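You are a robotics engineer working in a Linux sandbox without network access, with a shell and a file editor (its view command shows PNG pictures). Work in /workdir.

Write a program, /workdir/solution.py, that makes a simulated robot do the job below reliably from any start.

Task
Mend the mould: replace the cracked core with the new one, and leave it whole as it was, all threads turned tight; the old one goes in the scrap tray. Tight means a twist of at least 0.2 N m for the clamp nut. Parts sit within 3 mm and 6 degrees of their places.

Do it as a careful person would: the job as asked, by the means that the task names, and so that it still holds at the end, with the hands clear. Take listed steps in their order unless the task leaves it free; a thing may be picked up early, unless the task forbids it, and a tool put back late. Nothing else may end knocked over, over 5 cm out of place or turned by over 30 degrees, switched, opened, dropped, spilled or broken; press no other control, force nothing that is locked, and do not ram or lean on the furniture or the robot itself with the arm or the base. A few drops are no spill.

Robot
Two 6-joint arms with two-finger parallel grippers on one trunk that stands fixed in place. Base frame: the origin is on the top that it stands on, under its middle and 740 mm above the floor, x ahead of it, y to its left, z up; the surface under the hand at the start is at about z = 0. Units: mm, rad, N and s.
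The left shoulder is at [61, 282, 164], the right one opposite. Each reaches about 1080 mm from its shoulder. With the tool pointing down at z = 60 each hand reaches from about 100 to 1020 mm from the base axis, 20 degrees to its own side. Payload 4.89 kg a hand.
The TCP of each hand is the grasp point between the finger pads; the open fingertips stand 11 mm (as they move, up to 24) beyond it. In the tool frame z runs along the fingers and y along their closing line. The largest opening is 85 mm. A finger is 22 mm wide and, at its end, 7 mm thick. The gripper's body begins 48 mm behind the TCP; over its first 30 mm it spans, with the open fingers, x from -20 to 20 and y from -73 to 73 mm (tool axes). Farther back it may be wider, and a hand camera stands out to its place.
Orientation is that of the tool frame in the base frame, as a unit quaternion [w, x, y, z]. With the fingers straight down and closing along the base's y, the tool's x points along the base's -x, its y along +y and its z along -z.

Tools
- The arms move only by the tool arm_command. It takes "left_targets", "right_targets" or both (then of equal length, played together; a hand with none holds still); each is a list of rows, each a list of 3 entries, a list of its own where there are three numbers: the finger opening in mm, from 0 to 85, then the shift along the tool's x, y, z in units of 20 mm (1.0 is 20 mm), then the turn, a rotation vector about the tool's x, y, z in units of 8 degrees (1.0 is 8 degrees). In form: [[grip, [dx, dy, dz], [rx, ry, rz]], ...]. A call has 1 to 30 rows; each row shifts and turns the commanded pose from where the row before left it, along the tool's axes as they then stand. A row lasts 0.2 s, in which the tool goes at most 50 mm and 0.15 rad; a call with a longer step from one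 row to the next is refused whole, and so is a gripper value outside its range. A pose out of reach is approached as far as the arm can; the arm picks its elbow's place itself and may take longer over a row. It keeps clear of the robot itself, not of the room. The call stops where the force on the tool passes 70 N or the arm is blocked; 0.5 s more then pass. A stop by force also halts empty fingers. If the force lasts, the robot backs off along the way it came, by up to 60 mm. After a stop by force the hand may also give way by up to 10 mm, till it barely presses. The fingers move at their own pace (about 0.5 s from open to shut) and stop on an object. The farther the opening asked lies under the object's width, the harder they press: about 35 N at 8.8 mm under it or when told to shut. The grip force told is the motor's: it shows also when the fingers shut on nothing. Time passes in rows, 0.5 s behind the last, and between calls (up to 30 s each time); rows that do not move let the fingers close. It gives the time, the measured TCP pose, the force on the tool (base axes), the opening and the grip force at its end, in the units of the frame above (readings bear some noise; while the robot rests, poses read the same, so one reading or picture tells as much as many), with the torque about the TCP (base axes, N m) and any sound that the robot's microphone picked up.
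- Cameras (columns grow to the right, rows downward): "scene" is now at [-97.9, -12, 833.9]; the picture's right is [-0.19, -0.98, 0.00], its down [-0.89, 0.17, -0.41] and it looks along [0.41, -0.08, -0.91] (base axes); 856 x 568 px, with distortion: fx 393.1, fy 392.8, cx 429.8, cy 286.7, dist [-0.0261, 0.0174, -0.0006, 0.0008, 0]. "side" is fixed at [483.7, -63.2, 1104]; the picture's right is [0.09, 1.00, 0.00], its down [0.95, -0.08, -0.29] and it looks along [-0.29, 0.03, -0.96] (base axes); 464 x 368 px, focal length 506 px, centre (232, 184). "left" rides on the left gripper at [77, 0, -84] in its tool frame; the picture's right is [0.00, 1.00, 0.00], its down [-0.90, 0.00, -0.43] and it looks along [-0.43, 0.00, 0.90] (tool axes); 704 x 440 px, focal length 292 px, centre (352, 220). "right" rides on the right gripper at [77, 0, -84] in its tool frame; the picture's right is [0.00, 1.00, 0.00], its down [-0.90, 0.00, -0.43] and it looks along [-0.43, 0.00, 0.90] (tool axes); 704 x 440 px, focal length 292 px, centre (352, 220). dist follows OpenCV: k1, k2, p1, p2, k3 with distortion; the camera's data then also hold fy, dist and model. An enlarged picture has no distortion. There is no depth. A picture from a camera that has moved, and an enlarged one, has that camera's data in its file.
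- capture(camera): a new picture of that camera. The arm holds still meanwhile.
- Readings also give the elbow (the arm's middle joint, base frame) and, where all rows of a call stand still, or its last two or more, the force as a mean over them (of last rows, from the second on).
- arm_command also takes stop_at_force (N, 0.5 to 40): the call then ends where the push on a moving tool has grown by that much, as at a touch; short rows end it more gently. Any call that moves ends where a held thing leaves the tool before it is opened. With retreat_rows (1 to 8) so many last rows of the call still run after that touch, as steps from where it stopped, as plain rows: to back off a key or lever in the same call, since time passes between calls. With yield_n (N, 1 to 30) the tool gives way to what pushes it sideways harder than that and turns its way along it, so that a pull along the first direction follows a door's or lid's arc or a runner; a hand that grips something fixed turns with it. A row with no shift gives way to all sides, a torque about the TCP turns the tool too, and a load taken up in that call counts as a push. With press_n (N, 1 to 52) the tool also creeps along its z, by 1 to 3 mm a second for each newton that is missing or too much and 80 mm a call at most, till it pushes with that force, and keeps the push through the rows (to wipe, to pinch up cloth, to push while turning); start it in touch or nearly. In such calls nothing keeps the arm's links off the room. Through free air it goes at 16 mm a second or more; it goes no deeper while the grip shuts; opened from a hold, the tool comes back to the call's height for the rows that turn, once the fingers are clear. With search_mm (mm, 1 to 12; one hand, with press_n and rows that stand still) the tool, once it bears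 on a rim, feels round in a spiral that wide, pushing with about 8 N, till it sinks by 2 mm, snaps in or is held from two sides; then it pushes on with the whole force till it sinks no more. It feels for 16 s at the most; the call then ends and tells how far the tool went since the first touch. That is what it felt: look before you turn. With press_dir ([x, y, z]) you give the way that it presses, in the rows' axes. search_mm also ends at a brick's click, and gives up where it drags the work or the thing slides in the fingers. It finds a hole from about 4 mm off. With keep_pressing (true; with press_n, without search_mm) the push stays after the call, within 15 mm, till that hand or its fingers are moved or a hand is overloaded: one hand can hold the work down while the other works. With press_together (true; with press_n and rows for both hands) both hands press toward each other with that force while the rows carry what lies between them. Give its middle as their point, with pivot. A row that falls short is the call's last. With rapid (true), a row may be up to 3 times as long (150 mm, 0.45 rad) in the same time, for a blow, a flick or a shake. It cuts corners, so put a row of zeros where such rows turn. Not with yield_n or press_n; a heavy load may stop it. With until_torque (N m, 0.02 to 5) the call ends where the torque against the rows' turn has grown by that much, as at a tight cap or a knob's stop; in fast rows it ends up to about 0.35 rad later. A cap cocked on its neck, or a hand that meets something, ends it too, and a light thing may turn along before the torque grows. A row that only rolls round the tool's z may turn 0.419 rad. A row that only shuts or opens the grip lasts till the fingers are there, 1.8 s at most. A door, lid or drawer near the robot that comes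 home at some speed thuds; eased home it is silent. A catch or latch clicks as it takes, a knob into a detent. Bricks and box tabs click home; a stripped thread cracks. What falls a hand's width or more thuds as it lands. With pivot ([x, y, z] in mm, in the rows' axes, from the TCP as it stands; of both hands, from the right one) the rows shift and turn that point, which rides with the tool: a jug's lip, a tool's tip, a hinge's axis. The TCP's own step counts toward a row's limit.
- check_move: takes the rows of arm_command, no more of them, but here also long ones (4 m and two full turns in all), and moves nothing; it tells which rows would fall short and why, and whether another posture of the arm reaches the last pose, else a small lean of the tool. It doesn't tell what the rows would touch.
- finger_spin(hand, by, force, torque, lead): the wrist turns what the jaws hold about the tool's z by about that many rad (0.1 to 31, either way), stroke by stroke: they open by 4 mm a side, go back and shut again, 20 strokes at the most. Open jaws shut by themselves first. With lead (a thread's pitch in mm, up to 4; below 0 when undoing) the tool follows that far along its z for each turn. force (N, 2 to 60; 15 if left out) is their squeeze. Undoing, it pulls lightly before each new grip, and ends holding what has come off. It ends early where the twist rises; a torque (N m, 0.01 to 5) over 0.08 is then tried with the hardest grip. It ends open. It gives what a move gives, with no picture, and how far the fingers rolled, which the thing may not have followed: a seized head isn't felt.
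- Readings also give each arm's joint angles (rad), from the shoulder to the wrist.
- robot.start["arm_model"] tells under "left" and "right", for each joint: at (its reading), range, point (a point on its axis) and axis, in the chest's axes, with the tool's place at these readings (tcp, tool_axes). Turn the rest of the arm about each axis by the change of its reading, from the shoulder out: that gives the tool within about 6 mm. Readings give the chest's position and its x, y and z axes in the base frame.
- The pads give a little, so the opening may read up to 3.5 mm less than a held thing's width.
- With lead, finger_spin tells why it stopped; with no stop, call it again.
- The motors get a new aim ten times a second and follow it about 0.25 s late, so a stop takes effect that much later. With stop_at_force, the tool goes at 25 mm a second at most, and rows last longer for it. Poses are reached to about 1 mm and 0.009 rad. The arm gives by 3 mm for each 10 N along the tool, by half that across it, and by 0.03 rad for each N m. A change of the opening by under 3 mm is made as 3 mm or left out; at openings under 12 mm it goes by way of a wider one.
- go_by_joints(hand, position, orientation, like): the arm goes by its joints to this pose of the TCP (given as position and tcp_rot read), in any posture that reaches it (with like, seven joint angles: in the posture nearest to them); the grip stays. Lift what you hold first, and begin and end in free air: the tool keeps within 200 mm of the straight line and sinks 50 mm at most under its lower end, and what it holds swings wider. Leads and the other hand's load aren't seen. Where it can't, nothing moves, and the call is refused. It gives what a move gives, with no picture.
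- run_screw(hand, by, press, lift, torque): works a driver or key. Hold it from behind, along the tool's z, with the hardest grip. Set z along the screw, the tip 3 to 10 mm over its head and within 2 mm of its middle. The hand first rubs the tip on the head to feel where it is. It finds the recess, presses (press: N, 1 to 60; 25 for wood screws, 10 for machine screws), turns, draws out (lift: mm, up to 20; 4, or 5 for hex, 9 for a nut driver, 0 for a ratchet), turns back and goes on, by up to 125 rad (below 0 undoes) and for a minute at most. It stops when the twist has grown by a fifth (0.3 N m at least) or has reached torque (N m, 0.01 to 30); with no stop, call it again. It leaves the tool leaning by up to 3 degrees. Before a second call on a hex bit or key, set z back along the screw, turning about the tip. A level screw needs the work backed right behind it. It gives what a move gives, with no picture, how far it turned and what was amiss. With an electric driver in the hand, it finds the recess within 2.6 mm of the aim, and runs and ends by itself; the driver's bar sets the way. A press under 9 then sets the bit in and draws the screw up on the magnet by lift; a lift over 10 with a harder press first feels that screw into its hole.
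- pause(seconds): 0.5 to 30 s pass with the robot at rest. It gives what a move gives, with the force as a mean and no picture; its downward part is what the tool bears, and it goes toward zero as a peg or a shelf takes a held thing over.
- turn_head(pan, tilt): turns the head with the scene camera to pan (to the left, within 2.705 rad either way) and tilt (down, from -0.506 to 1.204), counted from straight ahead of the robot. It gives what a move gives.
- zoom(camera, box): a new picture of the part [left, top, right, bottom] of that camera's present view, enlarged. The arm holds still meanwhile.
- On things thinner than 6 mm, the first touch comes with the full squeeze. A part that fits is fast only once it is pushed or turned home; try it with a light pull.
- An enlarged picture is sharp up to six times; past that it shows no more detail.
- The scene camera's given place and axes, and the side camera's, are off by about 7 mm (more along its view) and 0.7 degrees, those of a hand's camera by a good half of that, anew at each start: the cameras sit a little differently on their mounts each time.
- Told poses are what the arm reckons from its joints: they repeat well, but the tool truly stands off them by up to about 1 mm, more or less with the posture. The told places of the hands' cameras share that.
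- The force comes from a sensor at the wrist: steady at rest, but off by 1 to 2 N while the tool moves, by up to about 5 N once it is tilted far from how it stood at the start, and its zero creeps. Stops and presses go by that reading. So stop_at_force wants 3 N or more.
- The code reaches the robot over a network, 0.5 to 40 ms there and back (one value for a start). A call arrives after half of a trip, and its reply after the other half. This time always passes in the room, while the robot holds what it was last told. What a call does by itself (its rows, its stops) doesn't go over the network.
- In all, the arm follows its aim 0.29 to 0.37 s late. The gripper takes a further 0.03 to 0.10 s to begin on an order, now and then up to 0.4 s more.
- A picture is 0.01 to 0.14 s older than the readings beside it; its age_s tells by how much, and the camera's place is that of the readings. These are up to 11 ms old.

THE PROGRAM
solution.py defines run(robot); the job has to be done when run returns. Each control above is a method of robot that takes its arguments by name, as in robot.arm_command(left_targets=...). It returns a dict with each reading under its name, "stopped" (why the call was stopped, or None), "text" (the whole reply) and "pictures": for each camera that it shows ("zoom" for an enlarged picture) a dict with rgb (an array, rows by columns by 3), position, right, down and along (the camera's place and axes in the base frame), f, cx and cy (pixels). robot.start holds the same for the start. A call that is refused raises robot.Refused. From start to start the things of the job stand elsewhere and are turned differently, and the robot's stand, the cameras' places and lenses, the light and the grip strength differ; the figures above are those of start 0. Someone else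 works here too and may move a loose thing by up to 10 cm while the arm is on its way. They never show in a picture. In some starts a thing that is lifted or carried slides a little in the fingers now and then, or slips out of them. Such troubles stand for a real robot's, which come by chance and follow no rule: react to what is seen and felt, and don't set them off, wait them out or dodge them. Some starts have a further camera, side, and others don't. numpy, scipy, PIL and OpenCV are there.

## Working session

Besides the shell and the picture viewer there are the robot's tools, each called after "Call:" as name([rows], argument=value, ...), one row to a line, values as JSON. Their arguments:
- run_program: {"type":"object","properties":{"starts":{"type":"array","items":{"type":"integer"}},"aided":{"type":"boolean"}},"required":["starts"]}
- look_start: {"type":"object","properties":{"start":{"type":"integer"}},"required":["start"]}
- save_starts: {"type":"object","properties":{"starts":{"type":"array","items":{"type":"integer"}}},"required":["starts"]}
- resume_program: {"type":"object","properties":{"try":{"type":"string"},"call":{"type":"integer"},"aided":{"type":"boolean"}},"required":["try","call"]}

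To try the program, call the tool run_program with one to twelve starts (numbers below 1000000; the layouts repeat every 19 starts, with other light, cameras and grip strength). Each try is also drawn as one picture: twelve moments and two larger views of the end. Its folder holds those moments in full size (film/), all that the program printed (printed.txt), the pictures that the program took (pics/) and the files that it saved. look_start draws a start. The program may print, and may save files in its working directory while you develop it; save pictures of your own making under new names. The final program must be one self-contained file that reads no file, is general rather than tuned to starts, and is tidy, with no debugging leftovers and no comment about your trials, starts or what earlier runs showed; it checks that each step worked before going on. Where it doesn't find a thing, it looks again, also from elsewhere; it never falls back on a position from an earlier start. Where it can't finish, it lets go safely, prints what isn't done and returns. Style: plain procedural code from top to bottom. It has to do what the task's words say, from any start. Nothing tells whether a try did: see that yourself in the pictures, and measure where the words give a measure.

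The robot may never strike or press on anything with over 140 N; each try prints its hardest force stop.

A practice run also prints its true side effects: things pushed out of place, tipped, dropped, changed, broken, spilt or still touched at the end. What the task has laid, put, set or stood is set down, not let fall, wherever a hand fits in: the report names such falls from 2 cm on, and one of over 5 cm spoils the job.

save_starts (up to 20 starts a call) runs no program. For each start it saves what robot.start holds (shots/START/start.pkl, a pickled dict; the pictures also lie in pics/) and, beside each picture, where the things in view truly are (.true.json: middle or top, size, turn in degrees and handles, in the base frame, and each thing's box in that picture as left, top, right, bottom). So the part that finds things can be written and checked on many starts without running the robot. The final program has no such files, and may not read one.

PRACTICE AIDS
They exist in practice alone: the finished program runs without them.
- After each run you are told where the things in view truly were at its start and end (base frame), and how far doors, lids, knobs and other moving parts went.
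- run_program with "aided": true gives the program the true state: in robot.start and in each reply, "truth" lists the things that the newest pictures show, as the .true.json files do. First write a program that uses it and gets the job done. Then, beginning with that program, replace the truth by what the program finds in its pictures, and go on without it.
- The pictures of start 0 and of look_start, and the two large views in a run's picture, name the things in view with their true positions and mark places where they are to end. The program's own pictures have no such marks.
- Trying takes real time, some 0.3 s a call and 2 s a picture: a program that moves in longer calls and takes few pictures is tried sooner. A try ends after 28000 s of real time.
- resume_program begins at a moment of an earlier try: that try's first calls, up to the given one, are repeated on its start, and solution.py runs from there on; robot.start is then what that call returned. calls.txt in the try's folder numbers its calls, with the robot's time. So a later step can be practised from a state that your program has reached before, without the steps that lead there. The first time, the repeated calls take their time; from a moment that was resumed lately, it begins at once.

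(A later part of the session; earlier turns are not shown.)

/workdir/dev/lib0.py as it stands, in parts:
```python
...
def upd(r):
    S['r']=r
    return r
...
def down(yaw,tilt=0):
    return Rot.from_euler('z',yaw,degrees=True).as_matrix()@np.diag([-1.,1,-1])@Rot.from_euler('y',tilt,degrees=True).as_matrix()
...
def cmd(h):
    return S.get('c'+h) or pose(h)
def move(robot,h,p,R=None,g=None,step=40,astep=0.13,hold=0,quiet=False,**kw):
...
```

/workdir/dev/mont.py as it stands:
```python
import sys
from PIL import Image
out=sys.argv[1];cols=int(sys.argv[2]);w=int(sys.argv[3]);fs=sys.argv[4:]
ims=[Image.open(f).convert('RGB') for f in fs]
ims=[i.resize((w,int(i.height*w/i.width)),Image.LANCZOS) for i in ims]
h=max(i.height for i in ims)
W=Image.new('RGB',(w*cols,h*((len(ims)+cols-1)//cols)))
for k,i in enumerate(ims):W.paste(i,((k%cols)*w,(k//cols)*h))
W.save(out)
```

```bash
cd /workdir; d=$(ls -d runs/* | tail -1); cat $d/printed.txt | cut -c1-150 | sed -n '8,20p'
```

```text
roll t=755.2 p=[275.3 -17.8 132.2] e=[-0.2  0.  94. ] F=[-0.4, 1.4, 0.4] T=[-0.18, -0.01, -0.05] o=26.9 gf=35.4 stopped in row 12 (right hand): the to
   tq 0.05 [(-98.0, [275.0, -18.0, 89.0]), (-42.0, [275.0, -18.0, 114.0])]
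roll t=761.9 p=[275.4 -17.6 132.1] e=[ 0.2 -0.1 88.3] F=[-0.3, 1.6, 1.1] T=[-0.23, -0.01, -0.09] o=26.9 gf=35.3 stopped in row 5 (right hand): the tor
   tq 0.1 [(-98.0, [275.0, -18.0, 89.0]), (-48.0, [275.0, -18.0, 114.0])]
roll t=767.5 p=[275.4 -17.7 132.2] e=[-0.2 -0.1 85.7] F=[-0.1, 1.2, 0.5] T=[-0.22, -0.02, -0.12] o=26.9 gf=34.5 stopped in row 3 (right hand): the tor
   tq 0.15 [(-98.0, [275.0, -18.0, 89.0]), (-51.0, [275.0, -18.0, 114.0])]
roll t=774.3 p=[275.5 -17.7 132.2] e=[ 0.2  0.  79.7] F=[0.0, 1.2, 0.8] T=[-0.15, 0.06, -0.17] o=26.9 gf=34.9 stopped in row 5 (right hand): the torqu
   tq 0.2 [(-98.0, [275.0, -18.0, 89.0]), (-57.0, [275.0, -18.0, 113.0])]
roll t=780.9 p=[275.2 -17.7 132.4] e=[-0.3  0.1 74.4] F=[-0.4, 0.8, 0.9] T=[-0.22, -0.02, -0.2] o=26.9 gf=35.0 stopped in row 5 (right hand): the torq
   tq 0.3 [(-98.0, [275.0, -18.0, 89.0]), (-62.0, [275.0, -18.0, 113.0])]
roll t=789.0 p=[275.  -18.3 132.2] e=[-0.1 -0.1 64.6] F=[-0.5, 1.7, 0.8] T=[-0.21, -0.06, -0.27] o=26.9 gf=34.4 stopped in row 8 (right hand): the tor
   tq 0.4 [(-99.0, [275.0, -18.0, 89.0]), (-69.0, [275.0, -18.0, 113.0])]
roll t=796.5 p=[275.1 -18.  132.2] e=[-0.1 -0.1 57.4] F=[-0.7, 1.4, 0.7] T=[-0.19, -0.08, -0.19] o=26.9 gf=34.5 stopped in row 7 (right hand): the tor
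```

```bash
cd /workdir/dev; cat > e8.py <<'EOF'
import re
def run(robot):
    upd(robot.start)
    h='right'
    for pan in (1.5,2.6):
        upd(robot.turn_head(pan=pan,tilt=0.7));robot.capture(camera='scene')
    upd(robot.turn_head(pan=0,tilt=1.15))
    move(robot,h,[300,-150,355],down(45),45)
    move(robot,h,[250,-100,200],down(45),45)
    def chk(pts,R):
        p0,R0=cmd(h);rows=[]
        for p in pts:
            p=np.array(p,float)
            rv=Rot.from_matrix(R0.T@R).as_rotvec()
            rows.append([45.,(R0.T@(p-p0)/20).tolist(),(np.degrees(rv)/8).tolist()])
            p0,R0=p,R
        r=robot.check_move(right_targets=rows)
        return r
    r=chk([[230,-280,200],[230,-280,27]],down(0));print({k:v for k,v in r.items() if k not in('truth',)})
    r=chk([[250,-180,200],[250,-180,27]],down(0));print({k:v for k,v in r.items() if k not in('truth',)})
    for x,y in ((89,-23),(98,37),(75,0),(122,13),(40,-90)):
        for yaw in (0,45,90,135,180,-45,-90):
            r=chk([[x+60,y,200],[x,y,200],[x,y,37]],down(yaw));print(x,y,yaw,r['text'][:200].replace('\n',' | '))
    for rad in (220,240,260,280,300):
        for yaw in (0,90,180):
            x,y=60+rad*.707,-420+rad*.707
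            r=chk([[x,y,200],[x,y,27]],down(yaw));print('rad',rad,yaw,r['text'][:200].replace('\n',' | '))
    move(robot,h,[100,-150,250],down(90),85);robot.capture(camera='right')
    move(robot,h,[130,-60,230],down(180),85);robot.capture(camera='right')
    move(robot,h,[130,-200,130],down(90,-45),85);robot.capture(camera='right')
    robot.capture(camera='scene');robot.zoom(camera='scene',box=[330,130,630,330]);robot.capture(camera='left')
EOF
cat lib0.py e8.py > ../solution.py
```

```text
(no output)
```

Call:
run_program(starts=[3], aided=true)

```text
start 3: the program ran to its end; ended at 19 s after 68 calls; force stops 0; side effects: none; picture: runs/014_start3/film.png
truly, at the start (base frame, mm): new core middle [330.0, 45.0, 13.0], turned -173.0 degrees; cavity plate middle [225.0, 150.0, 83.0], turned -90.0 degrees; sprue bush middle [225.0, 150.0, 94.0], turned -90.0 degrees; locating ring middle [225.0, 150.0, 104.0], turned -90.0 degrees; guide bush middle [225.0, 218.0, 89.0], turned -90.0 degrees; guide bush middle [225.0, 82.0, 89.0], turned -90.0 degrees; clamp nut middle [225.0, 218.0, 114.0], turned -90.0 degrees; clamp nut middle [225.0, 82.0, 114.0], turned -90.0 degrees; scrap tray top [202.0, -184.0, 4.0], turned 99.0 degrees; leaflet middle [503.0, 143.0, 133.0], turned -96.0 degrees; scrap tray middle [202.0, -184.0, 16.0], turned 99.0 degrees
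truly, at the end (base frame, mm): new core middle [330.0, 45.0, 13.0], turned -173.0 degrees; cavity plate middle [225.0, 150.0, 83.0], turned -90.0 degrees; sprue bush middle [225.0, 150.0, 94.0], turned -90.0 degrees; locating ring middle [225.0, 150.0, 104.0], turned -90.0 degrees; guide bush middle [225.0, 218.0, 89.0], turned -90.0 degrees; guide bush middle [225.0, 82.0, 89.0], turned -90.0 degrees; clamp nut middle [225.0, 218.0, 114.0], turned -90.0 degrees; clamp nut middle [225.0, 82.0, 114.0], turned -90.0 degrees; scrap tray top [202.0, -184.0, 4.0], turned 99.0 degrees; scrap tray middle [202.0, -184.0, 16.0], turned 99.0 degrees; leaflet middle [503.0, 143.0, 133.0], turned -96.0 degrees
 every row is in reach
122 13 90 every row is in reach
122 13 135 every row is in reach
122 13 180 every row is in reach
122 13 -45 every row is in reach
122 13 -90 every row is in reach
40 -90 0 every row is in reach
40 -90 45 every row is in reach
40 -90 90 every row is in reach
40 -90 135 every row is in reach
40 -90 180 every row is in reach
40 -90 -45 right hand would fall short: row 3 (row 3: the arm would meet the robot's body; short by 101.0 mm and 0.0 rad; no clear posture reaches the last pose from here; it does with the tool turned by [0.0, 0
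40 -90 -90 every row is in reach
rad 220 0 right hand would fall short: row 2 (row 2: the arm would meet the robot's body; short by 73.0 mm and 0.0 rad; no clear posture reaches the last pose from here; it does with the tool turned by [-0.262,
rad 220 90 right hand would fall short: row 2 (row 2: the arm would meet the robot's body; short by 31.0 mm and 0.0 rad; no clear posture reaches the last pose from here; it does with the tool turned by [0.0, -0
rad 220 180 right hand would fall short: row 2 (row 2: the arm would meet the robot's body; short by 31.0 mm and 0.0 rad; no clear posture reaches the last pose from here; it does with the tool turned by [0.0, -0
rad 240 0 right hand would fall short: row 2 (row 2: the arm would meet the robot's body; short by 12.0 mm and 0.0 rad; no clear posture reaches the last pose from here; it does with the tool turned by [-0.262,
rad 240 90 right hand would fall short: row 2 (row 2: the arm would meet the robot's body; short by 12.0 mm and 0.0 rad; no clear posture reaches the last pose from here; it does with the tool turned by [0.0, -0
rad 240 180 right hand would fall short: row 2 (row 2: the arm would meet the robot's body; short by 12.0 mm and 0.0 rad; no clear posture reaches the last pose from here; it does with the tool turned by [0.262, 
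rad 260 0 every row is in reach
rad 260 90 every row is in reach
rad 260 180 every row is in reach
rad 280 0 every row is in reach
rad 280 90 every row is in reach
rad 280 180 every row is in reach
rad 300 0 every row is in reach
rad 300 90 every row is in reach
rad 300 180 every row is in reach
move t=13.0 p=[ 100.  -150.2  249.2] e=[-0.1 -0.1 89.8] F=[0.3, -1.2, 0.0] T=[0.19, 0.06, 0.0] o=85.3 gf=0.0 
move t=16.2 p=[130.1 -59.4 229.8] e=[  0.2   0.  180. ] F=[-0.5, -0.8, 0.4] T=[0.12, -0.05, 0.01] o=85.3 gf=0.0 
move t=18.9 p=[ 130.2 -147.4  166.7] e=[-10.2 -28.7 128. ] F=[1.3, 0.3, -0.5] T=[-0.02, 0.16, 0.14] o=85.3 gf=0.0
```

```bash
cd /workdir; d=$(ls -d runs/* | tail -1); cat $d/printed.txt | cut -c1-330 | sed -n '3,4p'; cat $d/printed.txt | cut -c1-130 | sed -n '5,39p'; ls $d/pics/*png; python3 dev/mont.py pics/m.png 3 640 $(ls $d/pics/*.png | grep -v 000_ | grep -v left | grep -v 'scene.png' ) $(ls $d/pics/*scene.png | sed -n 2,3p)
```

```text
{'stopped': None, 'text': "right hand would fall short: row 2 (row 2: the arm would meet the robot's body; short by 70.0 mm and 0.0 rad; no clear posture reaches the last pose from here; it does with the tool turned by [-0.262, 0.0, 0.0] rad about the base axes)", 'right hand would fall short': "row 2 (row 2: the arm would meet 
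{'stopped': None, 'text': 'every row is in reach', 'every row is in reach': '', 'pictures': {}}
89 -23 0 right hand would fall short: row 3 (row 3: the arm would meet the robot's body; short by 57.0 mm and 0.0 rad; no clear po
89 -23 45 every row is in reach
89 -23 90 right hand would fall short: row 3 (row 3: the arm would meet the robot's body; short by 14.0 mm and 0.0 rad; no clear p
89 -23 135 every row is in reach
89 -23 180 every row is in reach
89 -23 -45 every row is in reach
89 -23 -90 right hand would fall short: row 3 (row 3: the arm would meet the robot's body; short by 15.0 mm and 0.0 rad; no clear 
98 37 0 every row is in reach
98 37 45 every row is in reach
98 37 90 every row is in reach
98 37 135 every row is in reach
98 37 180 every row is in reach
98 37 -45 every row is in reach
98 37 -90 every row is in reach
75 0 0 right hand would fall short: row 3 (row 3: the arm would meet the robot's body; short by 130.0 mm and 0.0 rad; no clear pos
75 0 45 right hand would fall short: row 3 (row 3: the arm would meet the robot's body; short by 36.0 mm and 0.0 rad; no clear pos
75 0 90 right hand would fall short: row 3 (row 3: the arm would meet the robot's body; short by 41.0 mm and 0.0 rad; no clear pos
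75 0 135 right hand would fall short: row 3 (row 3: the arm would meet the robot's body; short by 36.0 mm and 0.0 rad; no clear po
75 0 180 every row is in reach
75 0 -45 right hand would fall short: row 3 (row 3: the arm would meet the robot's body; short by 36.0 mm and 0.0 rad; no clear po
75 0 -90 right hand would fall short: row 3 (row 3: the arm would meet the robot's body; short by 41.0 mm and 0.0 rad; no clear po
122 13 0 every row is in reach
122 13 45 every row is in reach
122 13 90 every row is in reach
122 13 135 every row is in reach
122 13 180 every row is in reach
122 13 -45 every row is in reach
122 13 -90 every row is in reach
40 -90 0 every row is in reach
40 -90 45 every row is in reach
40 -90 90 every row is in reach
40 -90 135 every row is in reach
40 -90 180 every row is in reach
40 -90 -45 right hand would fall short: row 3 (row 3: the arm would meet the robot's body; short by 101.0 mm and 0.0 rad; no clear
40 -90 -90 every row is in reach
runs/014_start3/pics/000_left.png
runs/014_start3/pics/000_right.png
runs/014_start3/pics/000_scene.png
runs/014_start3/pics/000_side.png
runs/014_start3/pics/002_scene.png
runs/014_start3/pics/004_scene.png
runs/014_start3/pics/062_right.png
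runs/014_start3/pics/065_right.png
runs/014_start3/pics/067_right.png
runs/014_start3/pics/068_scene.png
runs/014_start3/pics/069_zoom.png
runs/014_start3/pics/070_left.png
```

View /workdir/pics/m.png

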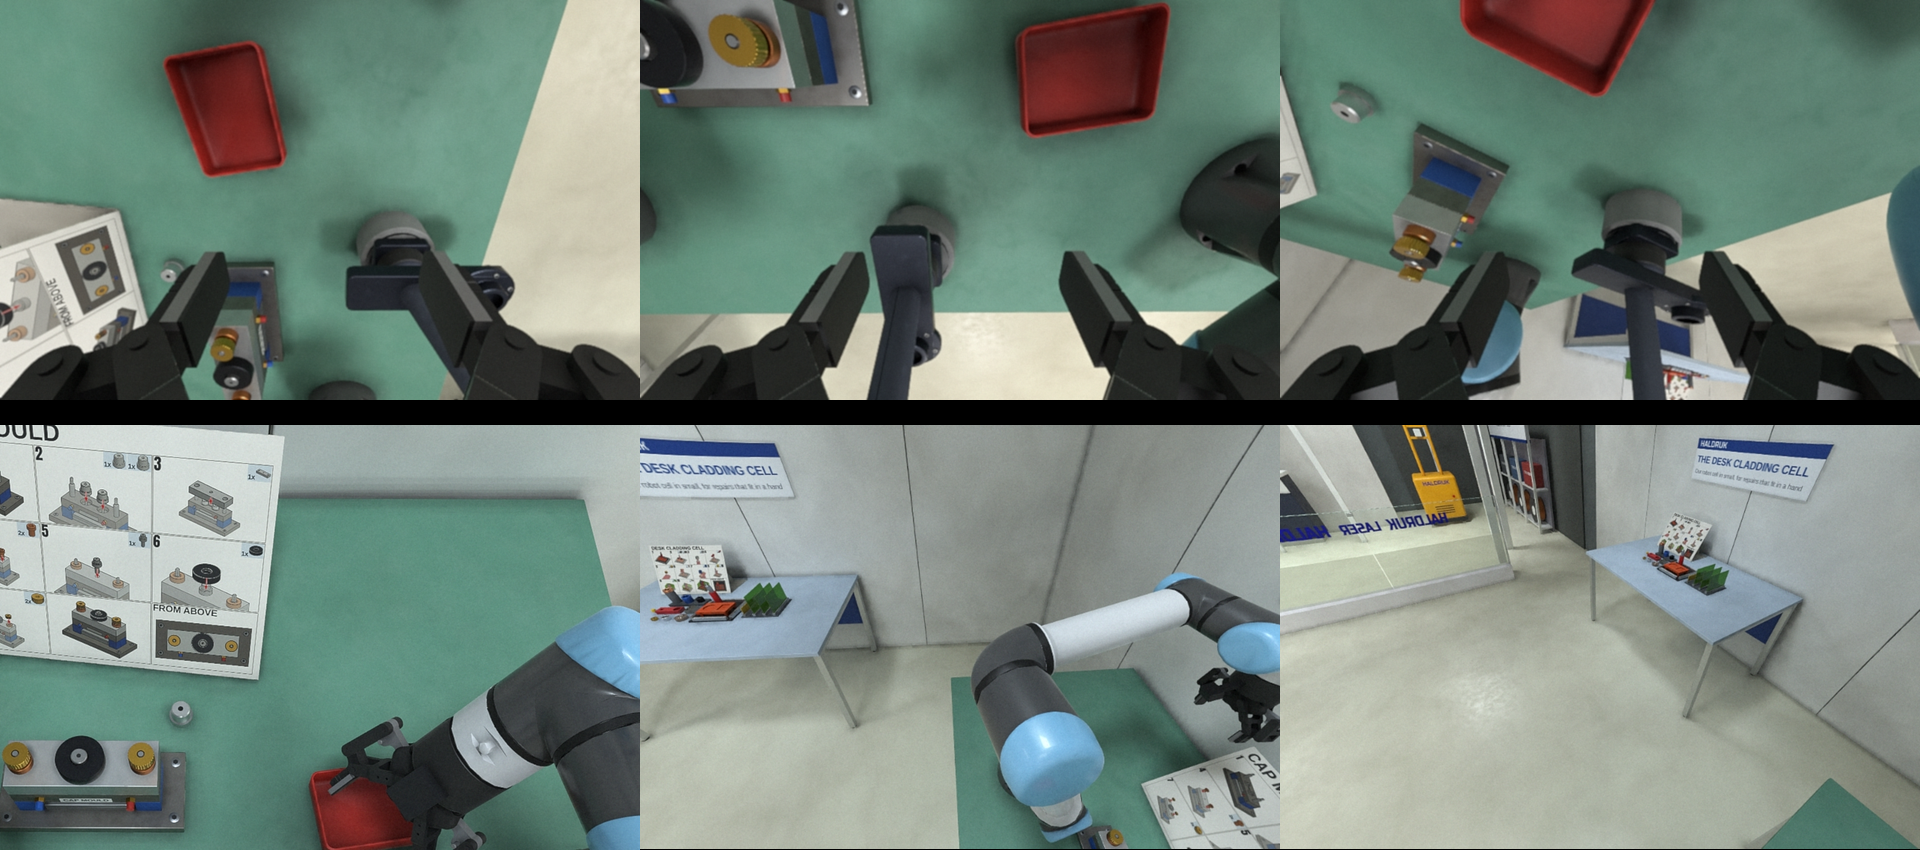

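```bash
cd /workdir/dev; cat > tools.py <<'EOF'
import json,numpy as np,cv2
from PIL import Image
def load(f):
    d=json.load(open(f.replace('.png','.json')))
    d={k:(np.array(v,float) if isinstance(v,list) else v) for k,v in d.items()}
    d['rgb']=np.array(Image.open(f).convert('RGB'))
    return d
def proj(p,P):
    q=np.asarray(P,float)-p['position']
    z=q@p['along']
    return np.stack([p['cx']+p['f']*(q@p['right'])/z,p['cy']+p['f']*(q@p['down'])/z],-1)
def ray(p,u,v):
    return p['along']+p['right']*(u-p['cx'])/p['f']+p['down']*(v-p['cy'])/p['f']
def hit(p,u,v,z):
    d=ray(p,u,v);return p['position']+d*(z-p['position'][2])/d[2]
def tri(obs):
    A=np.zeros((3,3));b=np.zeros(3)
    for p,u,v in obs:
        d=ray(p,u,v);d/=np.linalg.norm(d);M=np.eye(3)-np.outer(d,d);A+=M;b+=M@p['position']
    return np.linalg.solve(A,b)
EOF
python3 - <<'EOF'
from tools import *
np.set_printoptions(precision=1,suppress=True)
R='../runs/003_start0/pics/'
a,b,c,d=[load(R+f'{n}_right.png') for n in('003','007','010','018')]
# montage offsets: a (0,0)  b(704,558) c(0,1116) d(0,1674)
print('screw',tri([(a,245,132),(b,1102-704,611-558)]),tri([(a,465,133),(d,398-0,1727-1674)]),tri([(a,465,133),(d,311,1728-1674)]))
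print('screw',tri([(c,464,1250-1116),(b,1016-704,611-558)]),tri([(c,247,1249-1116),(d,398,1727-1674)]))
print('corner',tri([(a,235,118),(b,1119-704,597-558)]),tri([(a,479,119),(d,295,1712-1674)]),tri([(c,477,1234-1116),(b,999-704,597-558)]))
print('leaflet',hit(a,189,260,0),hit(a,549,268,0))
R='../runs/014_start3/pics/'
e,f,g=[load(R+f'{n}_right.png') for n in('062','065','067')]
k=1.1
print('bracket',tri([(e,347*k,268*k),(f,(930-640)*k,228*k)]),tri([(e,346*k,302*k),(f,(871-640)*k,228*k)]))
print('foot',hit(e,357*k,238*k,15),hit(e,395*k,211*k,0),hit(f,(920-640)*k,205*k,0))
z=load('../runs/002_start0/pics/011_zoom.png')
for u,v in((258,395),(601,343)):print('nipple',hit(z,u,v,55))
print(hit(z,123,328,96),hit(z,698,240,96),hit(z,670,78,96))
EOF
```

```text
screw [239.1 -46.5  14.4] [276.2 149.4  18.1] [241.5 148.6  16.8]
screw [308.8 -48.   16.2] [311.6 146.5  13.8]
corner [226.7 -55.5  11.5] [229.6 159.5  15.4] [322.  -57.8  14. ]
leaflet [ 384.8 -138.1    0. ] [395.4 279.8   0. ]
bracket [ 71.4 -30.8  96.9] [69.1 27.2 91.7]
foot [ 47.7 -14.6  15. ] [ -5.9 -50.3   0. ] [49.6 -8.1  0. ]
nipple [250.3 104.1  55. ]
nipple [247.7  -0.4  55. ]
[260.4 134.3  96. ] [256.7 -34.   96. ] [311.7 -34.8  96. ]
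```

```bash
cd /workdir/dev; cat > p1.py <<'EOF'
import numpy as np
import cv2
from scipy import ndimage
from scipy.optimize import least_squares
from scipy.spatial.transform import Rotation

HAND = "right"
ARM_BASE = {"right": np.array([60.0, -420.0]), "left": np.array([60.0, 420.0])}
WRIST_OFFSET = 127.0
ROLL_RANGE = 166.0
CAMERA_PLACE = np.array([77.0, 0.0, -84.0])
STUD_OFFSET = 68.0
POCKET_OFFSET = 26.0
PITCH = 1.25

state = {}
world = {}


class Failed(Exception):
    """A step of the job could not be done."""


# ---------------------------------------------------------------- motion

def orient(yaw, tilt=0.0):
    return Rotation.from_euler("ZY", [yaw, 180.0 + tilt], degrees=True).as_matrix()


def unit(angle):
    return np.array([np.cos(np.radians(angle)), np.sin(np.radians(angle))])


def tip_reach(opening):
    return float(np.interp(opening, [0, 10, 28, 40, 56, 70, 85], [25.1, 25.0, 23.9, 22.7, 20.1, 16.5, 11.0]))


def heading(hand, xy):
    """Direction of the arm's plane, which is also the middle of the wrist's roll range."""
    d = np.asarray(xy[:2], float) - ARM_BASE[hand]
    lean = np.degrees(np.arcsin(min(1.0, WRIST_OFFSET / np.hypot(*d))))
    return np.degrees(np.arctan2(d[1], d[0])) + (lean if hand == "left" else -lean)


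def reading(hand, name):
    return np.array(state["reply"][hand + "_" + name], float)


def measured(hand):
    """The hand's pose as [x, y, z, yaw, tilt] and as a rotation matrix."""
    w, x, y, z = reading(hand, "tcp_rot")
    rot = Rotation.from_quat([x, y, z, w]).as_matrix()
    joints = np.degrees(reading(hand, "joint angles"))
    rough = (joints[0] - joints[6]) * (1 if hand == "right" else -1)
    yaw = np.degrees(np.arctan2(-rot[0, 1], rot[1, 1]))
    yaw += 360.0 * round((rough - yaw) / 360.0)
    tilt = np.degrees(np.arctan2(rot[2, 0], -rot[2, 2]))
    return np.array([*reading(hand, "position"), yaw, tilt]), rot


def resync(hand):
    state["aim"][hand], state["rot"][hand] = measured(hand)


def aim(hand):
    return state["aim"][hand].copy()


def line(start, goal, step, turn=8.0):
    """Poses from start to goal, one for each row, easing in and out."""
    need = max(np.linalg.norm(goal[:3] - start[:3]) / step, np.linalg.norm(goal[3:] - start[3:]) / turn, 1e-6)
    count = max(1, int(np.ceil(need)))
    if count < 3:
        weights = np.ones(count)
    else:
        weights = np.concatenate([[0.3, 0.7], np.ones(count - 2), [0.7, 0.3]])
    return [start + (goal - start) * share for share in np.cumsum(weights) / weights.sum()]


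def rows_for(hand, poses, grip):
    place, rot, rows = aim(hand)[:3], state["rot"][hand], []
    for pose in poses:
        after = orient(pose[3], pose[4])
        turn = Rotation.from_matrix(rot.T @ after).as_rotvec(degrees=True)
        rows.append([float(grip), (rot.T @ (pose[:3] - place) / 20.0).tolist(), (turn / 8.0).tolist()])
        place, rot = pose[:3], after
    return rows


def play(hand, poses, rest=0, **options):
    """Run the hand through the poses; returns why it stopped, or an empty text."""
    poses = list(poses) + [poses[-1]] * rest
    level = orient(*aim(hand)[3:])
    if Rotation.from_matrix(level.T @ state["rot"][hand]).magnitude() > 0.002:
        poses.insert(0, aim(hand))
    while poses:
        part, poses = poses[:30], poses[30:]
        start = aim(hand)
        rows = rows_for(hand, part, state["grip"][hand])
        state["reply"] = state["robot"].arm_command(**{hand + "_targets": rows}, **options)
        why = state["reply"]["stopped"] or ""
        now, goal = measured(hand)[0], part[-1].copy()
        if "on the row's line" in why:
            way = goal - start
            goal = start + way * np.clip((now - start)[:3] @ way[:3] / max(way[:3] @ way[:3], 1e-9), -1, 1)
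        elif why:
            resync(hand)
            return why
        elif "press_n" in options:
            goal[2] = now[2]
        if np.linalg.norm(now[:3] - goal[:3]) > 5.0 or np.abs(now[3:] - goal[3:]).max() > 5.0:
            resync(hand)
            return why or "fell short"
        state["aim"][hand], state["rot"][hand] = goal, orient(goal[3], goal[4])
        if why:
            return why
    return ""


def move(hand, xy=None, z=None, yaw=None, tilt=None, step=35.0, turn=8.0, rest=0, **options):
    start, goal = aim(hand), aim(hand)
    for where, value in ((slice(0, 2), xy), (2, z), (3, yaw), (4, tilt)):
        if value is not None:
            goal[where] = value
    return play(hand, line(start, goal, step, turn), rest, **options)


def set_grip(hand, opening):
    state["grip"][hand] = opening
    play(hand, [aim(hand)], rest=1)
    return float(reading(hand, "opening"))


def in_reach(hand, poses):
    """Ask the arm whether it can run through these poses."""
    fine, last = [], aim(hand)
    for pose in poses:
        count = int(np.ceil(max(np.abs(pose[3:] - last[3:]).max() / 120.0, 1)))
        fine += [last + (pose - last) * (i + 1) / count for i in range(count)]
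        last = pose
    try:
        reply = state["robot"].check_move(**{hand + "_targets": rows_for(hand, fine, state["grip"][hand])})
    except state["robot"].Refused:
        return False
    return "short" not in reply["text"]


# ---------------------------------------------------------------- clearance

def on_mould(along, across=0.0):
    """A place on the mould, given along its length and across it."""
    x, y, _, yaw = world["mould"]
    return np.array([x, y]) + along * unit(yaw) + across * unit(yaw - 90.0)


def obstacles(without=()):
    """Everything known on the bench as upright boxes: x, y, yaw, half length, half width, top."""
    boxes = [(0, 0, 0, 50, 50, 60), (-20, 0, 0, 92, 32, 100), (0, 0, 0, 18, 18, 900),
             (60, 420, 0, 80, 80, 240), (60, -420, 0, 80, 80, 240)]
    if "mould" in world and "mould" not in without:
        x, y, z, yaw = world["mould"]
        boxes += [(x, y, yaw, 111, 49, z + 18), (x, y, yaw, 56, 45, z + 62), (x, y, yaw, 86, 29, z + 71)]
        boxes += [(x, y, yaw, 42, 16, z + 87)] + [(*on_mould(s * STUD_OFFSET), yaw, 8, 8, z + 122) for s in (-1, 1)]
        if world["closed"]:
            boxes += [(x, y, yaw, 86, 29, z + 97), (x, y, yaw, 84, 27, z + 122)]
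    if "leaflet" in world:
        x, y, yaw = world["leaflet"]
        for back in range(0, 140, 10):
            boxes.append((*(np.array([x, y]) + (back + 200) / 2 * unit(yaw)), yaw, (200 - back) / 2, 215,
                          min(268, 2 * back + 20)))
    for name, thing in world["things"].items():
        if name not in without:
            boxes.append((*thing["xy"], thing["yaw"], *thing["box"]))
    return np.array(boxes, float)


def clearance(points, boxes):
    """Least distance from the points to the boxes."""
    d = points[:, None, :2] - boxes[None, :, :2]
    c, s = np.cos(np.radians(boxes[:, 2])), np.sin(np.radians(boxes[:, 2]))
    u = np.maximum(np.abs(d[..., 0] * c + d[..., 1] * s) - boxes[:, 3], 0)
    v = np.maximum(np.abs(d[..., 1] * c - d[..., 0] * s) - boxes[:, 4], 0)
    w = np.maximum(points[:, None, 2] - boxes[:, 5], 0)
    return float(np.sqrt((u * u + v * v + w * w).min()))


def grid(xs, ys, z):
    return np.array([(x, y, z) for x in xs for y in ys], float)


def hand_shape(opening):
    """Points on the underside of the fingers, the gripper's body and the camera, in the tool frame."""
    tip, half = tip_reach(opening), opening / 2.0
    parts = []
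    for z, thick, wide in ((tip, 7, 11), (tip - 14, 9, 11), (tip - 28, 15, 11), (tip - 42, 26, 15)):
        ys = np.linspace(half, half + thick, 2 + thick // 14)
        parts.append(grid((-wide, 0, wide), np.concatenate([ys, -ys]), z))
    parts.append(grid((-20, 0, 20), np.linspace(-1, 1, 11) * max(66, half + 31), -46))
    parts.append(np.array([(*(45 * unit(a)), -78) for a in range(0, 360, 30)]))
    parts.append(grid((55, 77, 98), (-24, 0, 24), -68))
    return np.concatenate(parts)


def hand_points(hand, pose, shape):
    rot = orient(pose[3], pose[4])
    ahead = unit(heading(hand, pose))
    aside = np.array([ahead[1], -ahead[0]]) * (1 if hand == "right" else -1)
    wrist = pose[:3] - 242 * rot[:, 2]
    links = [(*(wrist[:2] + a * ahead + b * aside), wrist[2] - 55)
             for a, b in ((55, 0), (0, -50), (-100, -60), (-45, 127), (-45, 190), (-150, 190))]
    return np.concatenate([pose[:3] + shape @ rot.T, np.array(links)])


def load_shape(hand):
    """Points on the underside of what the hand carries, in the tool frame."""
    load = state["load"].get(hand)
    if load is None:
        return np.zeros((0, 3))
    length, width = load["box"][:2]
    return grid(np.linspace(-length, length, 3 + int(length // 10)), (-width, 0, width), load["hang"])


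def route_clearance(hand, poses, boxes):
    shape = np.concatenate([hand_shape(max(float(reading(hand, "opening")), state["grip"][hand])), load_shape(hand)])
    steps = [pose for a, b in zip(poses, poses[1:]) for pose in line(a, b, 18.0, 12.0)]
    return min(clearance(hand_points(hand, pose, shape), boxes) for pose in steps)


def plan_route(hand, goal, without=()):
    """Poses that lead up, across and down to the goal, clear of the things on the bench and of the robot."""
    start, boxes = aim(hand), obstacles(without)
    hang = max([25.0, *load_shape(hand)[:, 2]])
    lowest = max(start[2], goal[2])
    if np.linalg.norm(goal[:2] - start[:2]) > 30 or np.abs(goal[3:] - start[3:]).max() > 15:
        lowest = max(lowest, hang + 60)
    hubs = [(start[:2] + goal[:2]) / 2 + shift for shift in ((70, 0), (-70, 0), (140, 0), (-140, 0))]
    best = None
    for z in sorted({lowest, max(lowest, hang + 138), max(lowest, hang + 190), max(lowest, hang + 300)}):
        first, last = np.array([*start[:2], z, *start[3:]]), np.array([*goal[:2], z, *goal[3:]])
        ways = [[], [np.array([*last[:3], *first[3:]])], [np.array([*first[:3], *last[3:]])]]
        ways += [[np.array([*hub, z, *first[3:]]), np.array([*hub, z, *last[3:]])] for hub in hubs]
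        for way in ways:
            across = [first, *way, last]
            if any(abs(pose[3] - heading(hand, pose)) > ROLL_RANGE + 5 for pose in across[1:]):
                continue
            room = route_clearance(hand, across, boxes)
            if (best is None or room > best[0] + 1) and in_reach(hand, across + [goal]):
                best = (room, across + [goal])
                if room >= 10:
                    return best[1]
    return best[1] if best and best[0] > 1 else None


def travel(hand, xy, z, yaw, tilt=0.0, without=(), step=35.0):
    """Go to a pose by a clear route; returns why it stopped, or an empty text."""
    goal = np.array([*xy, z, yaw, tilt], float)
    route = plan_route(hand, goal, without)
    if route is None:
        return "no clear route"
    poses, last = [], aim(hand)
    for pose in route:
        if np.abs(pose - last).max() > 1e-6:
            only_roll = np.abs(np.delete(pose - last, 3)).max() < 1e-6 and abs(pose[4]) < 1e-6
            poses += line(last, pose, step, 20.0 if only_roll and hand not in state["load"] else 8.0)
            last = pose
    return play(hand, poses or [goal], rest=2)


def yaws_at(hand, xy, spacing=15.0):
    middle = heading(hand, xy)
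    return [yaw for yaw in np.arange(-360.0, 361.0, spacing) if abs(yaw - middle) <= ROLL_RANGE]


def ranked_grasps(hand, name, xy, z, opening, choices):
    """The (yaw, tilt) choices that leave the hand room around a thing, best first."""
    boxes, shape, ranked = obstacles([name]), hand_shape(opening), []
    for yaw, tilt in choices:
        pose = np.array([*xy, z, yaw, tilt])
        room = clearance(hand_points(hand, pose, shape), boxes)
        eye = pose[:3] + [0, 0, 25] + orient(yaw, tilt) @ CAMERA_PLACE
        sight = clearance(np.linspace([*xy, 20.0], eye, 14), boxes)
        if room > 1.5:
            ranked.append((min(room, 14) + 0.7 * min(sight, 14) - abs(yaw - aim(hand)[3]) / 120, yaw, tilt))
    return [(yaw, tilt) for _, yaw, tilt in sorted(ranked, reverse=True)]


def swing_aside(hand):
    """Fold an arm away to its own side, high above the bench."""
    side = 1 if hand == "left" else -1
    state["grip"][hand] = 85
    move(hand, z=max(aim(hand)[2], 380.0))
    start, poses = aim(hand), []
    first = np.degrees(np.arctan2(*(start[:2] - ARM_BASE[hand])[::-1]))
    radius, last = np.linalg.norm(start[:2] - ARM_BASE[hand]), start
    for share in np.linspace(0, 1, 25)[1:]:
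        xy = ARM_BASE[hand] + (radius + (480 - radius) * min(1, 3 * share)) * unit(first + (side * 105 - first) * share)
        pose = np.array([*xy, start[2], start[3] + (side * 120 - start[3]) * share, 0.0])
        poses += line(last, pose, 48.0, 8.4)
        last = pose
    return play(hand, poses)
EOF
cat > a1.py <<'EOF'


# ---- aided development job
import json
np.set_printoptions(precision=1, suppress=True, linewidth=160)
BOX={'clamp nut':(14,14,15),'new core':(15,15,26),'cavity plate':(85,28,46),'scrap tray':(65,50,32)}
def log(tag):
    r=state['reply'];h=HAND
    print(f"{tag} t={r['t']} m={measured(h)[0]} aim={aim(h)} F={r[h+'_wrist_force']} Tz={r[h+'_torque'][2]} o={r[h+'_opening']} gf={r[h+'_grip_force']} {(r['stopped'] or '')[:70]}")
def snap(tag,cam='right'):
    r=state['robot'].capture(camera=cam)
    p=r['pictures'][cam]
    state['n']=state.get('n',0)+1
    cv2.imwrite(f"d{state['n']:03d}_{tag}.png",p['rgb'][...,::-1])
    d={k:(v.tolist() if hasattr(v,'tolist') else v) for k,v in p.items() if k!='rgb'}
    d['truth']=r['truth'];d['pose']=measured(HAND)[0].tolist();d['opening']=state['reply']['right_opening']
    json.dump(d,open(f"d{state['n']:03d}_{tag}.json",'w'))
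    state['truth']=[t for t in r['truth'] if 'centre' in t]
    return state['truth']
def tfind(name,near=None):
    c=[t for t in state['truth'] if t['name']==name]
    if near is not None:c.sort(key=lambda t:np.linalg.norm(np.array(t['centre'][:len(near)])-near))
    return c[0] if c else None
def inhand(name,tag):
    snap('held_'+name.replace(' ','')+'_'+tag);m,R=measured(HAND)
    t=tfind(name,m[:3])
    print('   inhand',name,tag,(R.T@(np.array(t['centre'])-m[:3]),t['tilt'],round((t['yaw']-m[3])%360),t['centre']) if t else None,'o',state['reply']['right_opening'])
def must(why,tag):
    if why:
        log('STOP '+tag+' '+why);snap('stop');print(state['truth']);snap('stop_scene','scene');print(state['truth'])
        state['reply']=state['robot'].pause(seconds=1.5);snap('stop2_scene','scene');print(state['truth'])
        raise Failed(tag+why)
def spot(box,yaws,z,opening):
    best=None;boxes=obstacles();sh=hand_shape(opening)
    for x in range(120,480,20):
        for y in range(-400,200,20):
            if np.hypot(x-60,y+420)<300 or np.hypot(x,y)<150:continue
            for yaw in yaws:
                pose=np.array([x,y,z,yaw,0.])
                own=grid(np.linspace(-box[0],box[0],9),(-box[1],0,box[1]),z)
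                room=clearance(hand_points(HAND,pose,np.concatenate([sh,own])),boxes)
                sc=min(room,35)*8-np.linalg.norm(pose[:2]-on_mould(0))
                if room>12 and(best is None or sc>best[0]):best=(sc,np.array([x,y],float),yaw)
    return best[1:]
def put(name,kind,hang,opening,yaws):
    xy,yaw=spot(BOX[kind],yaws,hang,opening)
    must(travel(HAND,xy,hang+20,yaw),'carry '+name);inhand(kind,'overspot')
    w=move(HAND,z=hang-6,step=2.5,stop_at_force=4);log('put '+name)
    set_grip(HAND,opening);state['load'].pop(HAND)
    world['things'][name]=dict(xy=xy,yaw=yaw,box=BOX[kind])
    move(HAND,z=hang+45,rest=1);snap('placed_'+kind.replace(' ',''))
def pick(name,kind,z,opening,hang):
    th=world['things'][name]
    for k in range(5):
        ch=[(y,0) for y in yaws_at(HAND,th['xy'])] if kind!='cavity plate' else [(y,0) for y in (th['yaw'],th['yaw']+360,th['yaw']-360) if abs(y-heading(HAND,th['xy']))<166]
        state['grip'][HAND]=opening
        for yaw,tilt in ranked_grasps(HAND,name,th['xy'],z,opening,ch):
            if plan_route(HAND,np.array([*th['xy'],z,yaw,0.]),[name]) is not None:break
        must(travel(HAND,th['xy'],th['box'][2]+12+tip_reach(opening),yaw),'to '+name)
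        snap('hover_'+kind.replace(' ',''));t=tfind(kind,np.array([*th['xy'],10]))
        if t is None or np.linalg.norm(np.array(t['centre'][:2])-th['xy'])>1.5:
            move(HAND,z=200,rest=1);snap('relook');t=tfind(kind,np.array([*th['xy'],10]))
            print('   MOVED',name,th['xy'],t)
            th['xy']=np.array(t['centre'][:2])
            if kind=='cavity plate':th['yaw']+=(t['yaw']-th['yaw']+90)%180-90
            continue
        break
    must(move(HAND,z=z,step=4,stop_at_force=6),'down '+name)
    set_grip(HAND,0);log('gripped '+name)
    del world['things'][name];state['load'][HAND]=dict(box=BOX[kind],hang=hang)
    inhand(kind,'grasp')
    must(move(HAND,z=z+25,step=15),'lift '+name);inhand(kind,'lifted')
def unscrew(s):
    xy=on_mould(s*68);mid=heading(HAND,xy);lo,hi=mid-ROLL_RANGE,mid+ROLL_RANGE
    state['grip'][HAND]=42
    must(travel(HAND,xy,158,lo),'to nut');snap('overnut')
    must(move(HAND,z=132,step=4,stop_at_force=6),'down nut')
    for k in range(11):
        set_grip(HAND,0)
        if k==0:
            log('nutgrip')
            for i in range(3):
                move(HAND,yaw=aim(HAND)[3]+8,turn=4);log('break')
            snap('broke');print(tfind('clamp nut',np.array([*xy,114])))
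        z=aim(HAND)[2]+PITCH*(hi-aim(HAND)[3])/360
        must(move(HAND,z=z,yaw=hi,turn=23),'spin')
        if k>=5:
            log('stroke')
            w=move(HAND,z=z+4,step=1.5,stop_at_force=4);log('pull')
            if not w:break
        set_grip(HAND,38);move(HAND,xy=xy,z=z,yaw=lo,turn=23)
    state['load'][HAND]=dict(box=BOX['clamp nut'],hang=26)
    inhand('clamp nut','off')
    must(move(HAND,z=160,step=4),'lift nut');inhand('clamp nut','lifted')
def screw(s):
    xy=on_mould(s*68);mid=heading(HAND,xy);lo,hi=mid-ROLL_RANGE,mid+ROLL_RANGE
    must(travel(HAND,xy,155,hi),'to stud');inhand('clamp nut','overstud')
    w=move(HAND,z=136,step=1.5,stop_at_force=4);log('onstud')
    for k in range(11):
        w=move(HAND,yaw=lo,turn=23,press_n=3,until_torque=0.15);log('screw')
        if k==0:inhand('clamp nut','started')
        z=aim(HAND)[2]
        set_grip(HAND,38)
        if w:break
        move(HAND,xy=xy,z=z,yaw=hi,turn=23);set_grip(HAND,0)
    state['load'].pop(HAND)
    move(HAND,xy=xy,z=132,yaw=mid+40,turn=23);set_grip(HAND,0)
    move(HAND,yaw=mid-20,turn=2.2,until_torque=0.4);log('tight')
    set_grip(HAND,42);move(HAND,z=160,rest=1);snap('nutdone');print(tfind('clamp nut',np.array([*xy,114])))
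def job():
    T=[t for t in state['reply']['truth'] if 'centre' in t];state['truth']=T
    c=tfind('cavity plate')['centre']
    world.update(things={},closed=True)
    must(swing_aside('left'),'swing')
    move(HAND,z=max(aim(HAND)[2],340))
    seen={}
    for x,y,yaw in ((250,-230,0),(200,-180,90),(250,50,0),(250,280,0),(350,200,180),(300,-30,180)):
        must(move(HAND,xy=(x,y),z=340,yaw=yaw,rest=2),'survey')
        for t in snap('survey'):seen[t['name']]=t
        if y==-230:
            state['reply']=state['robot'].turn_head(pan=0,tilt=1.15);snap('scene','scene')
    world['mould']=np.array([c[0],c[1],0,90.])
    t=seen['leaflet'];a=t['yaw']+90
    world['leaflet']=(*(np.array(t['centre'][:2])-96*unit(a)),a)
    for n,k in(('core','new core'),('tray','scrap tray')):
        world['things'][n]=dict(xy=np.array(seen[k]['centre'][:2]),yaw=seen[k]['yaw'],box=BOX[k])
    for al,z,yaw in((0,200,180),(0,200,90),(0,200,0),(0,200,-90),(-40,160,-90),(-40,160,0),(-40,160,180),(40,160,180),(40,160,90),(40,160,0)):
        must(travel(HAND,on_mould(al),z,yaw),'calib');snap('calib');log('calib')
    for s in(-1,1):
        unscrew(s);put(f'nut{s}','clamp nut',26,42,(0,90))
    state['grip'][HAND]=80
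    must(travel(HAND,on_mould(0),155,90),'to plate');snap('overplate')
    must(move(HAND,z=93,step=5,stop_at_force=6),'down plate');set_grip(HAND,0);log('plategrip')
    inhand('cavity plate','grasp')
    must(move(HAND,z=160,step=5),'lift plate');log('platelift');inhand('cavity plate','lifted')
    world['closed']=False;state['load'][HAND]=dict(box=BOX['cavity plate'],hang=23)
    put('plate','cavity plate',23,80,(90,60,120,30,150,0))
    state['grip'][HAND]=60
    for yaw in(0,180):
        must(travel(HAND,on_mould(0),165,yaw),'look cores');snap('cores')
    xy=np.array(tfind('cracked core')['centre'][:2]);print('cracked side',xy-on_mould(0))
    state['grip'][HAND]=42
    must(travel(HAND,xy,155,90),'to cracked');snap('overcracked')
    must(move(HAND,z=96.5,step=5,stop_at_force=6),'down cracked');set_grip(HAND,0);log('crackgrip');inhand('cracked core','grasp')
    must(move(HAND,z=130,step=5),'lift cracked');state['load'][HAND]=dict(box=BOX['new core'],hang=37);inhand('cracked core','lifted')
    th=world['things']['tray']
    for k in range(3):
        for yaw,_ in ranked_grasps(HAND,'tray',th['xy'],41,42,[(y,0) for y in yaws_at(HAND,th['xy'])]):
            if plan_route(HAND,np.array([*th['xy'],41,yaw,0.]),['tray']) is not None:break
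        must(travel(HAND,th['xy'],80,yaw),'to tray');inhand('cracked core','overtray')
        t=tfind('scrap tray')
        if np.linalg.norm(np.array(t['centre'][:2])-th['xy'])<5:break
        print('   MOVED tray',t);th['xy']=np.array(t['centre'][:2]);th['yaw']=t['yaw']
    move(HAND,z=33,step=3,stop_at_force=4);log('intray');snap('intray');set_grip(HAND,42);state['load'].pop(HAND);move(HAND,z=110,rest=1);snap('traydone')
    pick('core','new core',36.5,48,37)
    must(travel(HAND,xy,170,90),'to pocket');must(move(HAND,z=130,rest=1),'dn');inhand('new core','overpocket')
    move(HAND,z=92,step=2.5,stop_at_force=5);log('inpocket');inhand('new core','in')
    set_grip(HAND,42);state['load'].pop(HAND);move(HAND,z=160,rest=1);snap('coredone')
    pick('plate','cavity plate',23,80,23)
    must(travel(HAND,on_mould(0),152,90),'to pillars');inhand('cavity plate','overpillars')
    move(HAND,z=88,step=3,stop_at_force=14);log('plateon');inhand('cavity plate','on')
    set_grip(HAND,80);state['load'].pop(HAND);move(HAND,z=170,rest=1);world['closed']=True;print(snap('platedone'))
    for s in(-1,1):
        pick(f'nut{s}','clamp nut',26.4,42,26.4);screw(s)
    state['grip'][HAND]=85
    travel(HAND,on_mould(0),200,0);snap('final')
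def run(robot):
    state.update(robot=robot,reply=robot.start,aim={},rot={},grip={'left':85,'right':85},load={})
    for h in('left','right'):resync(h)
    try:job()
    except Failed as e:print('FAILED',e)
    print('END')
EOF
cat p1.py a1.py > ../solution.py
```

```text
(no output)
```

Call:
run_program(starts=[1], aided=true)

```text
start 1: the program ran to its end; ended at 555 s after 311 calls; force stops 0; side effects: none; picture: runs/015_start1/film.png
truly, at the start (base frame, mm): new core middle [185.0, -29.0, 13.0], turned 56.0 degrees; cavity plate middle [225.0, 150.0, 83.0], turned -90.0 degrees; sprue bush middle [225.0, 150.0, 94.0], turned -90.0 degrees; locating ring middle [225.0, 150.0, 104.0], turned -90.0 degrees; guide bush middle [225.0, 218.0, 89.0], turned -90.0 degrees; guide bush middle [225.0, 82.0, 89.0], turned -90.0 degrees; clamp nut middle [225.0, 218.0, 114.0], turned -90.0 degrees; clamp nut middle [225.0, 82.0, 114.0], turned -90.0 degrees; scrap tray top [320.0, -190.0, 4.0], turned -90.0 degrees; leaflet middle [504.0, 282.0, 133.0], turned -69.0 degrees; scrap tray middle [320.0, -190.0, 16.0], turned -90.0 degrees
truly, at the end (base frame, mm): new core middle [225.0, 124.0, 73.0], turned 53.0 degrees; cavity plate middle [225.0, 150.0, 83.0], turned -90.0 degrees; sprue bush middle [225.0, 150.0, 94.0], turned -90.0 degrees; locating ring middle [225.0, 150.0, 104.0], turned -90.0 degrees; guide bush middle [225.0, 218.0, 89.0], turned -69.0 degrees; guide bush middle [225.0, 82.0, 89.0], turned -103.0 degrees; clamp nut middle [225.0, 218.0, 115.0], turned -172.0 degrees; clamp nut middle [225.0, 82.0, 114.0], turned 143.0 degrees; cracked core middle [321.0, -191.0, 17.0], turned -90.0 degrees; scrap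 tray top [320.0, -190.0, 4.0], turned -90.0 degrees; leaflet middle [504.0, 282.0, 133.0], turned -69.0 degrees; scrap tray middle [320.0, -190.0, 16.0], turned -90.0 degrees
F=[-3.3, 2.6, 2.1] Tz=0.0 o=26.6 gf=39.5 
screw t=439.0 m=[ 224.6   81.8  128.9 -108.     0.1] aim=[ 225.    82.   128.9 -108.1    0. ] F=[-4.1, -1.9, 3.5] Tz=0.06 o=26.6 gf=39.4 
screw t=447.1 m=[225.1  82.3 129.  220.9   0.3] aim=[225.1  82.3 129.  220.9   0.3] F=[0.8, -0.4, 1.3] Tz=-0.08 o=26.6 gf=40.2 stopped in row 3 (right hand): the torque grew by the amount asked; th
tight t=458.6 m=[225.   82.1 131.4  38.5   0.4] aim=[225.   82.  132.   37.9   0.3] F=[-0.5, 0.3, -0.5] Tz=0.01 o=26.3 gf=40.2 
{'name': 'clamp nut', 'centre': [225.0, 82.0, 114.0], 'size': [28.0, 28.0, 15.0], 'yaw': 143.0, 'tilt': 0, 'foot_top_z': [106.0, 121.0]}
gripped nut1 t=468.4 m=[379.7 100.9  26.1  45.3   0.2] aim=[380.  100.   26.4  45.    0. ] F=[0.0, -0.7, 0.1] Tz=0.0 o=27.7 gf=39.7 
   inhand clamp nut grasp (array([-0.3, -0.1, 18.1]), 1, 243, [380.0, 101.0, 8.0]) o 27.7
   inhand clamp nut lifted (array([ 0.1,  0.4, 17.9]), 1, 243, [379.0, 101.0, 33.0]) o 27.7
   inhand clamp nut overstud (array([ 0.7, -0. , 18.4]), 1, 242, [225.0, 219.0, 136.0]) o 27.7
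onstud t=481.4 m=[224.4 217.7 139.6 230.8  -0.1] aim=[225.  218.  139.6 230.4   0. ] F=[0.0, -0.4, 0.6] Tz=-0.01 o=27.7 gf=39.9 stopped in row 13 (right hand): the force on the tool changed by as mu
screw t=485.7 m=[ 224.5  217.6  138.3 -101.4   -0.2] aim=[ 225.   218.   138.3 -101.6    0. ] F=[-0.2, -4.0, 3.1] Tz=0.03 o=27.7 gf=39.5 
   inhand clamp nut started (array([ 0.6,  0.4, 18.3]), 0, 243, [225.0, 218.0, 120.0]) o 27.7
screw t=497.2 m=[ 224.9  218.4  136.  -101.4   -0.1] aim=[ 225.   218.   136.  -101.6    0. ] F=[0.8, -1.0, 2.7] Tz=0.01 o=27.7 gf=39.8 
screw t=508.1 m=[ 224.8  218.4  133.8 -101.4    0.1] aim=[ 225.   218.   133.8 -101.6    0. ] F=[1.1, -1.4, 3.0] Tz=0.01 o=27.7 gf=39.5 
screw t=519.1 m=[ 224.8  218.2  131.3 -101.4   -0.1] aim=[ 225.   218.   131.3 -101.6    0. ] F=[0.9, -0.8, 3.1] Tz=0.02 o=27.4 gf=39.7 
screw t=530.0 m=[ 224.9  218.2  128.9 -101.4    0.1] aim=[ 225.   218.   128.9 -101.6    0. ] F=[0.6, -0.9, 2.7] Tz=0.03 o=27.4 gf=39.9 
screw t=537.7 m=[225.1 218.2 128.7 226.7  -0.1] aim=[225.1 218.2 128.7 226.7  -0.1] F=[0.2, 0.6, 0.4] Tz=-0.07 o=27.4 gf=40.1 stopped in row 3 (right hand): the torque grew by the amount asked; th
tight t=549.2 m=[225.1 218.  132.   44.7   0. ] aim=[225.  218.  132.   44.4  -0.1] F=[-0.1, -0.2, 0.2] Tz=0.01 o=27.4 gf=39.8 
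{'name': 'clamp nut', 'centre': [225.0, 218.0, 115.0], 'size': [28.0, 28.0, 15.0], 'yaw': -172.0, 'tilt': 0, 'foot_top_z': [108.0, 123.0]}
END
```

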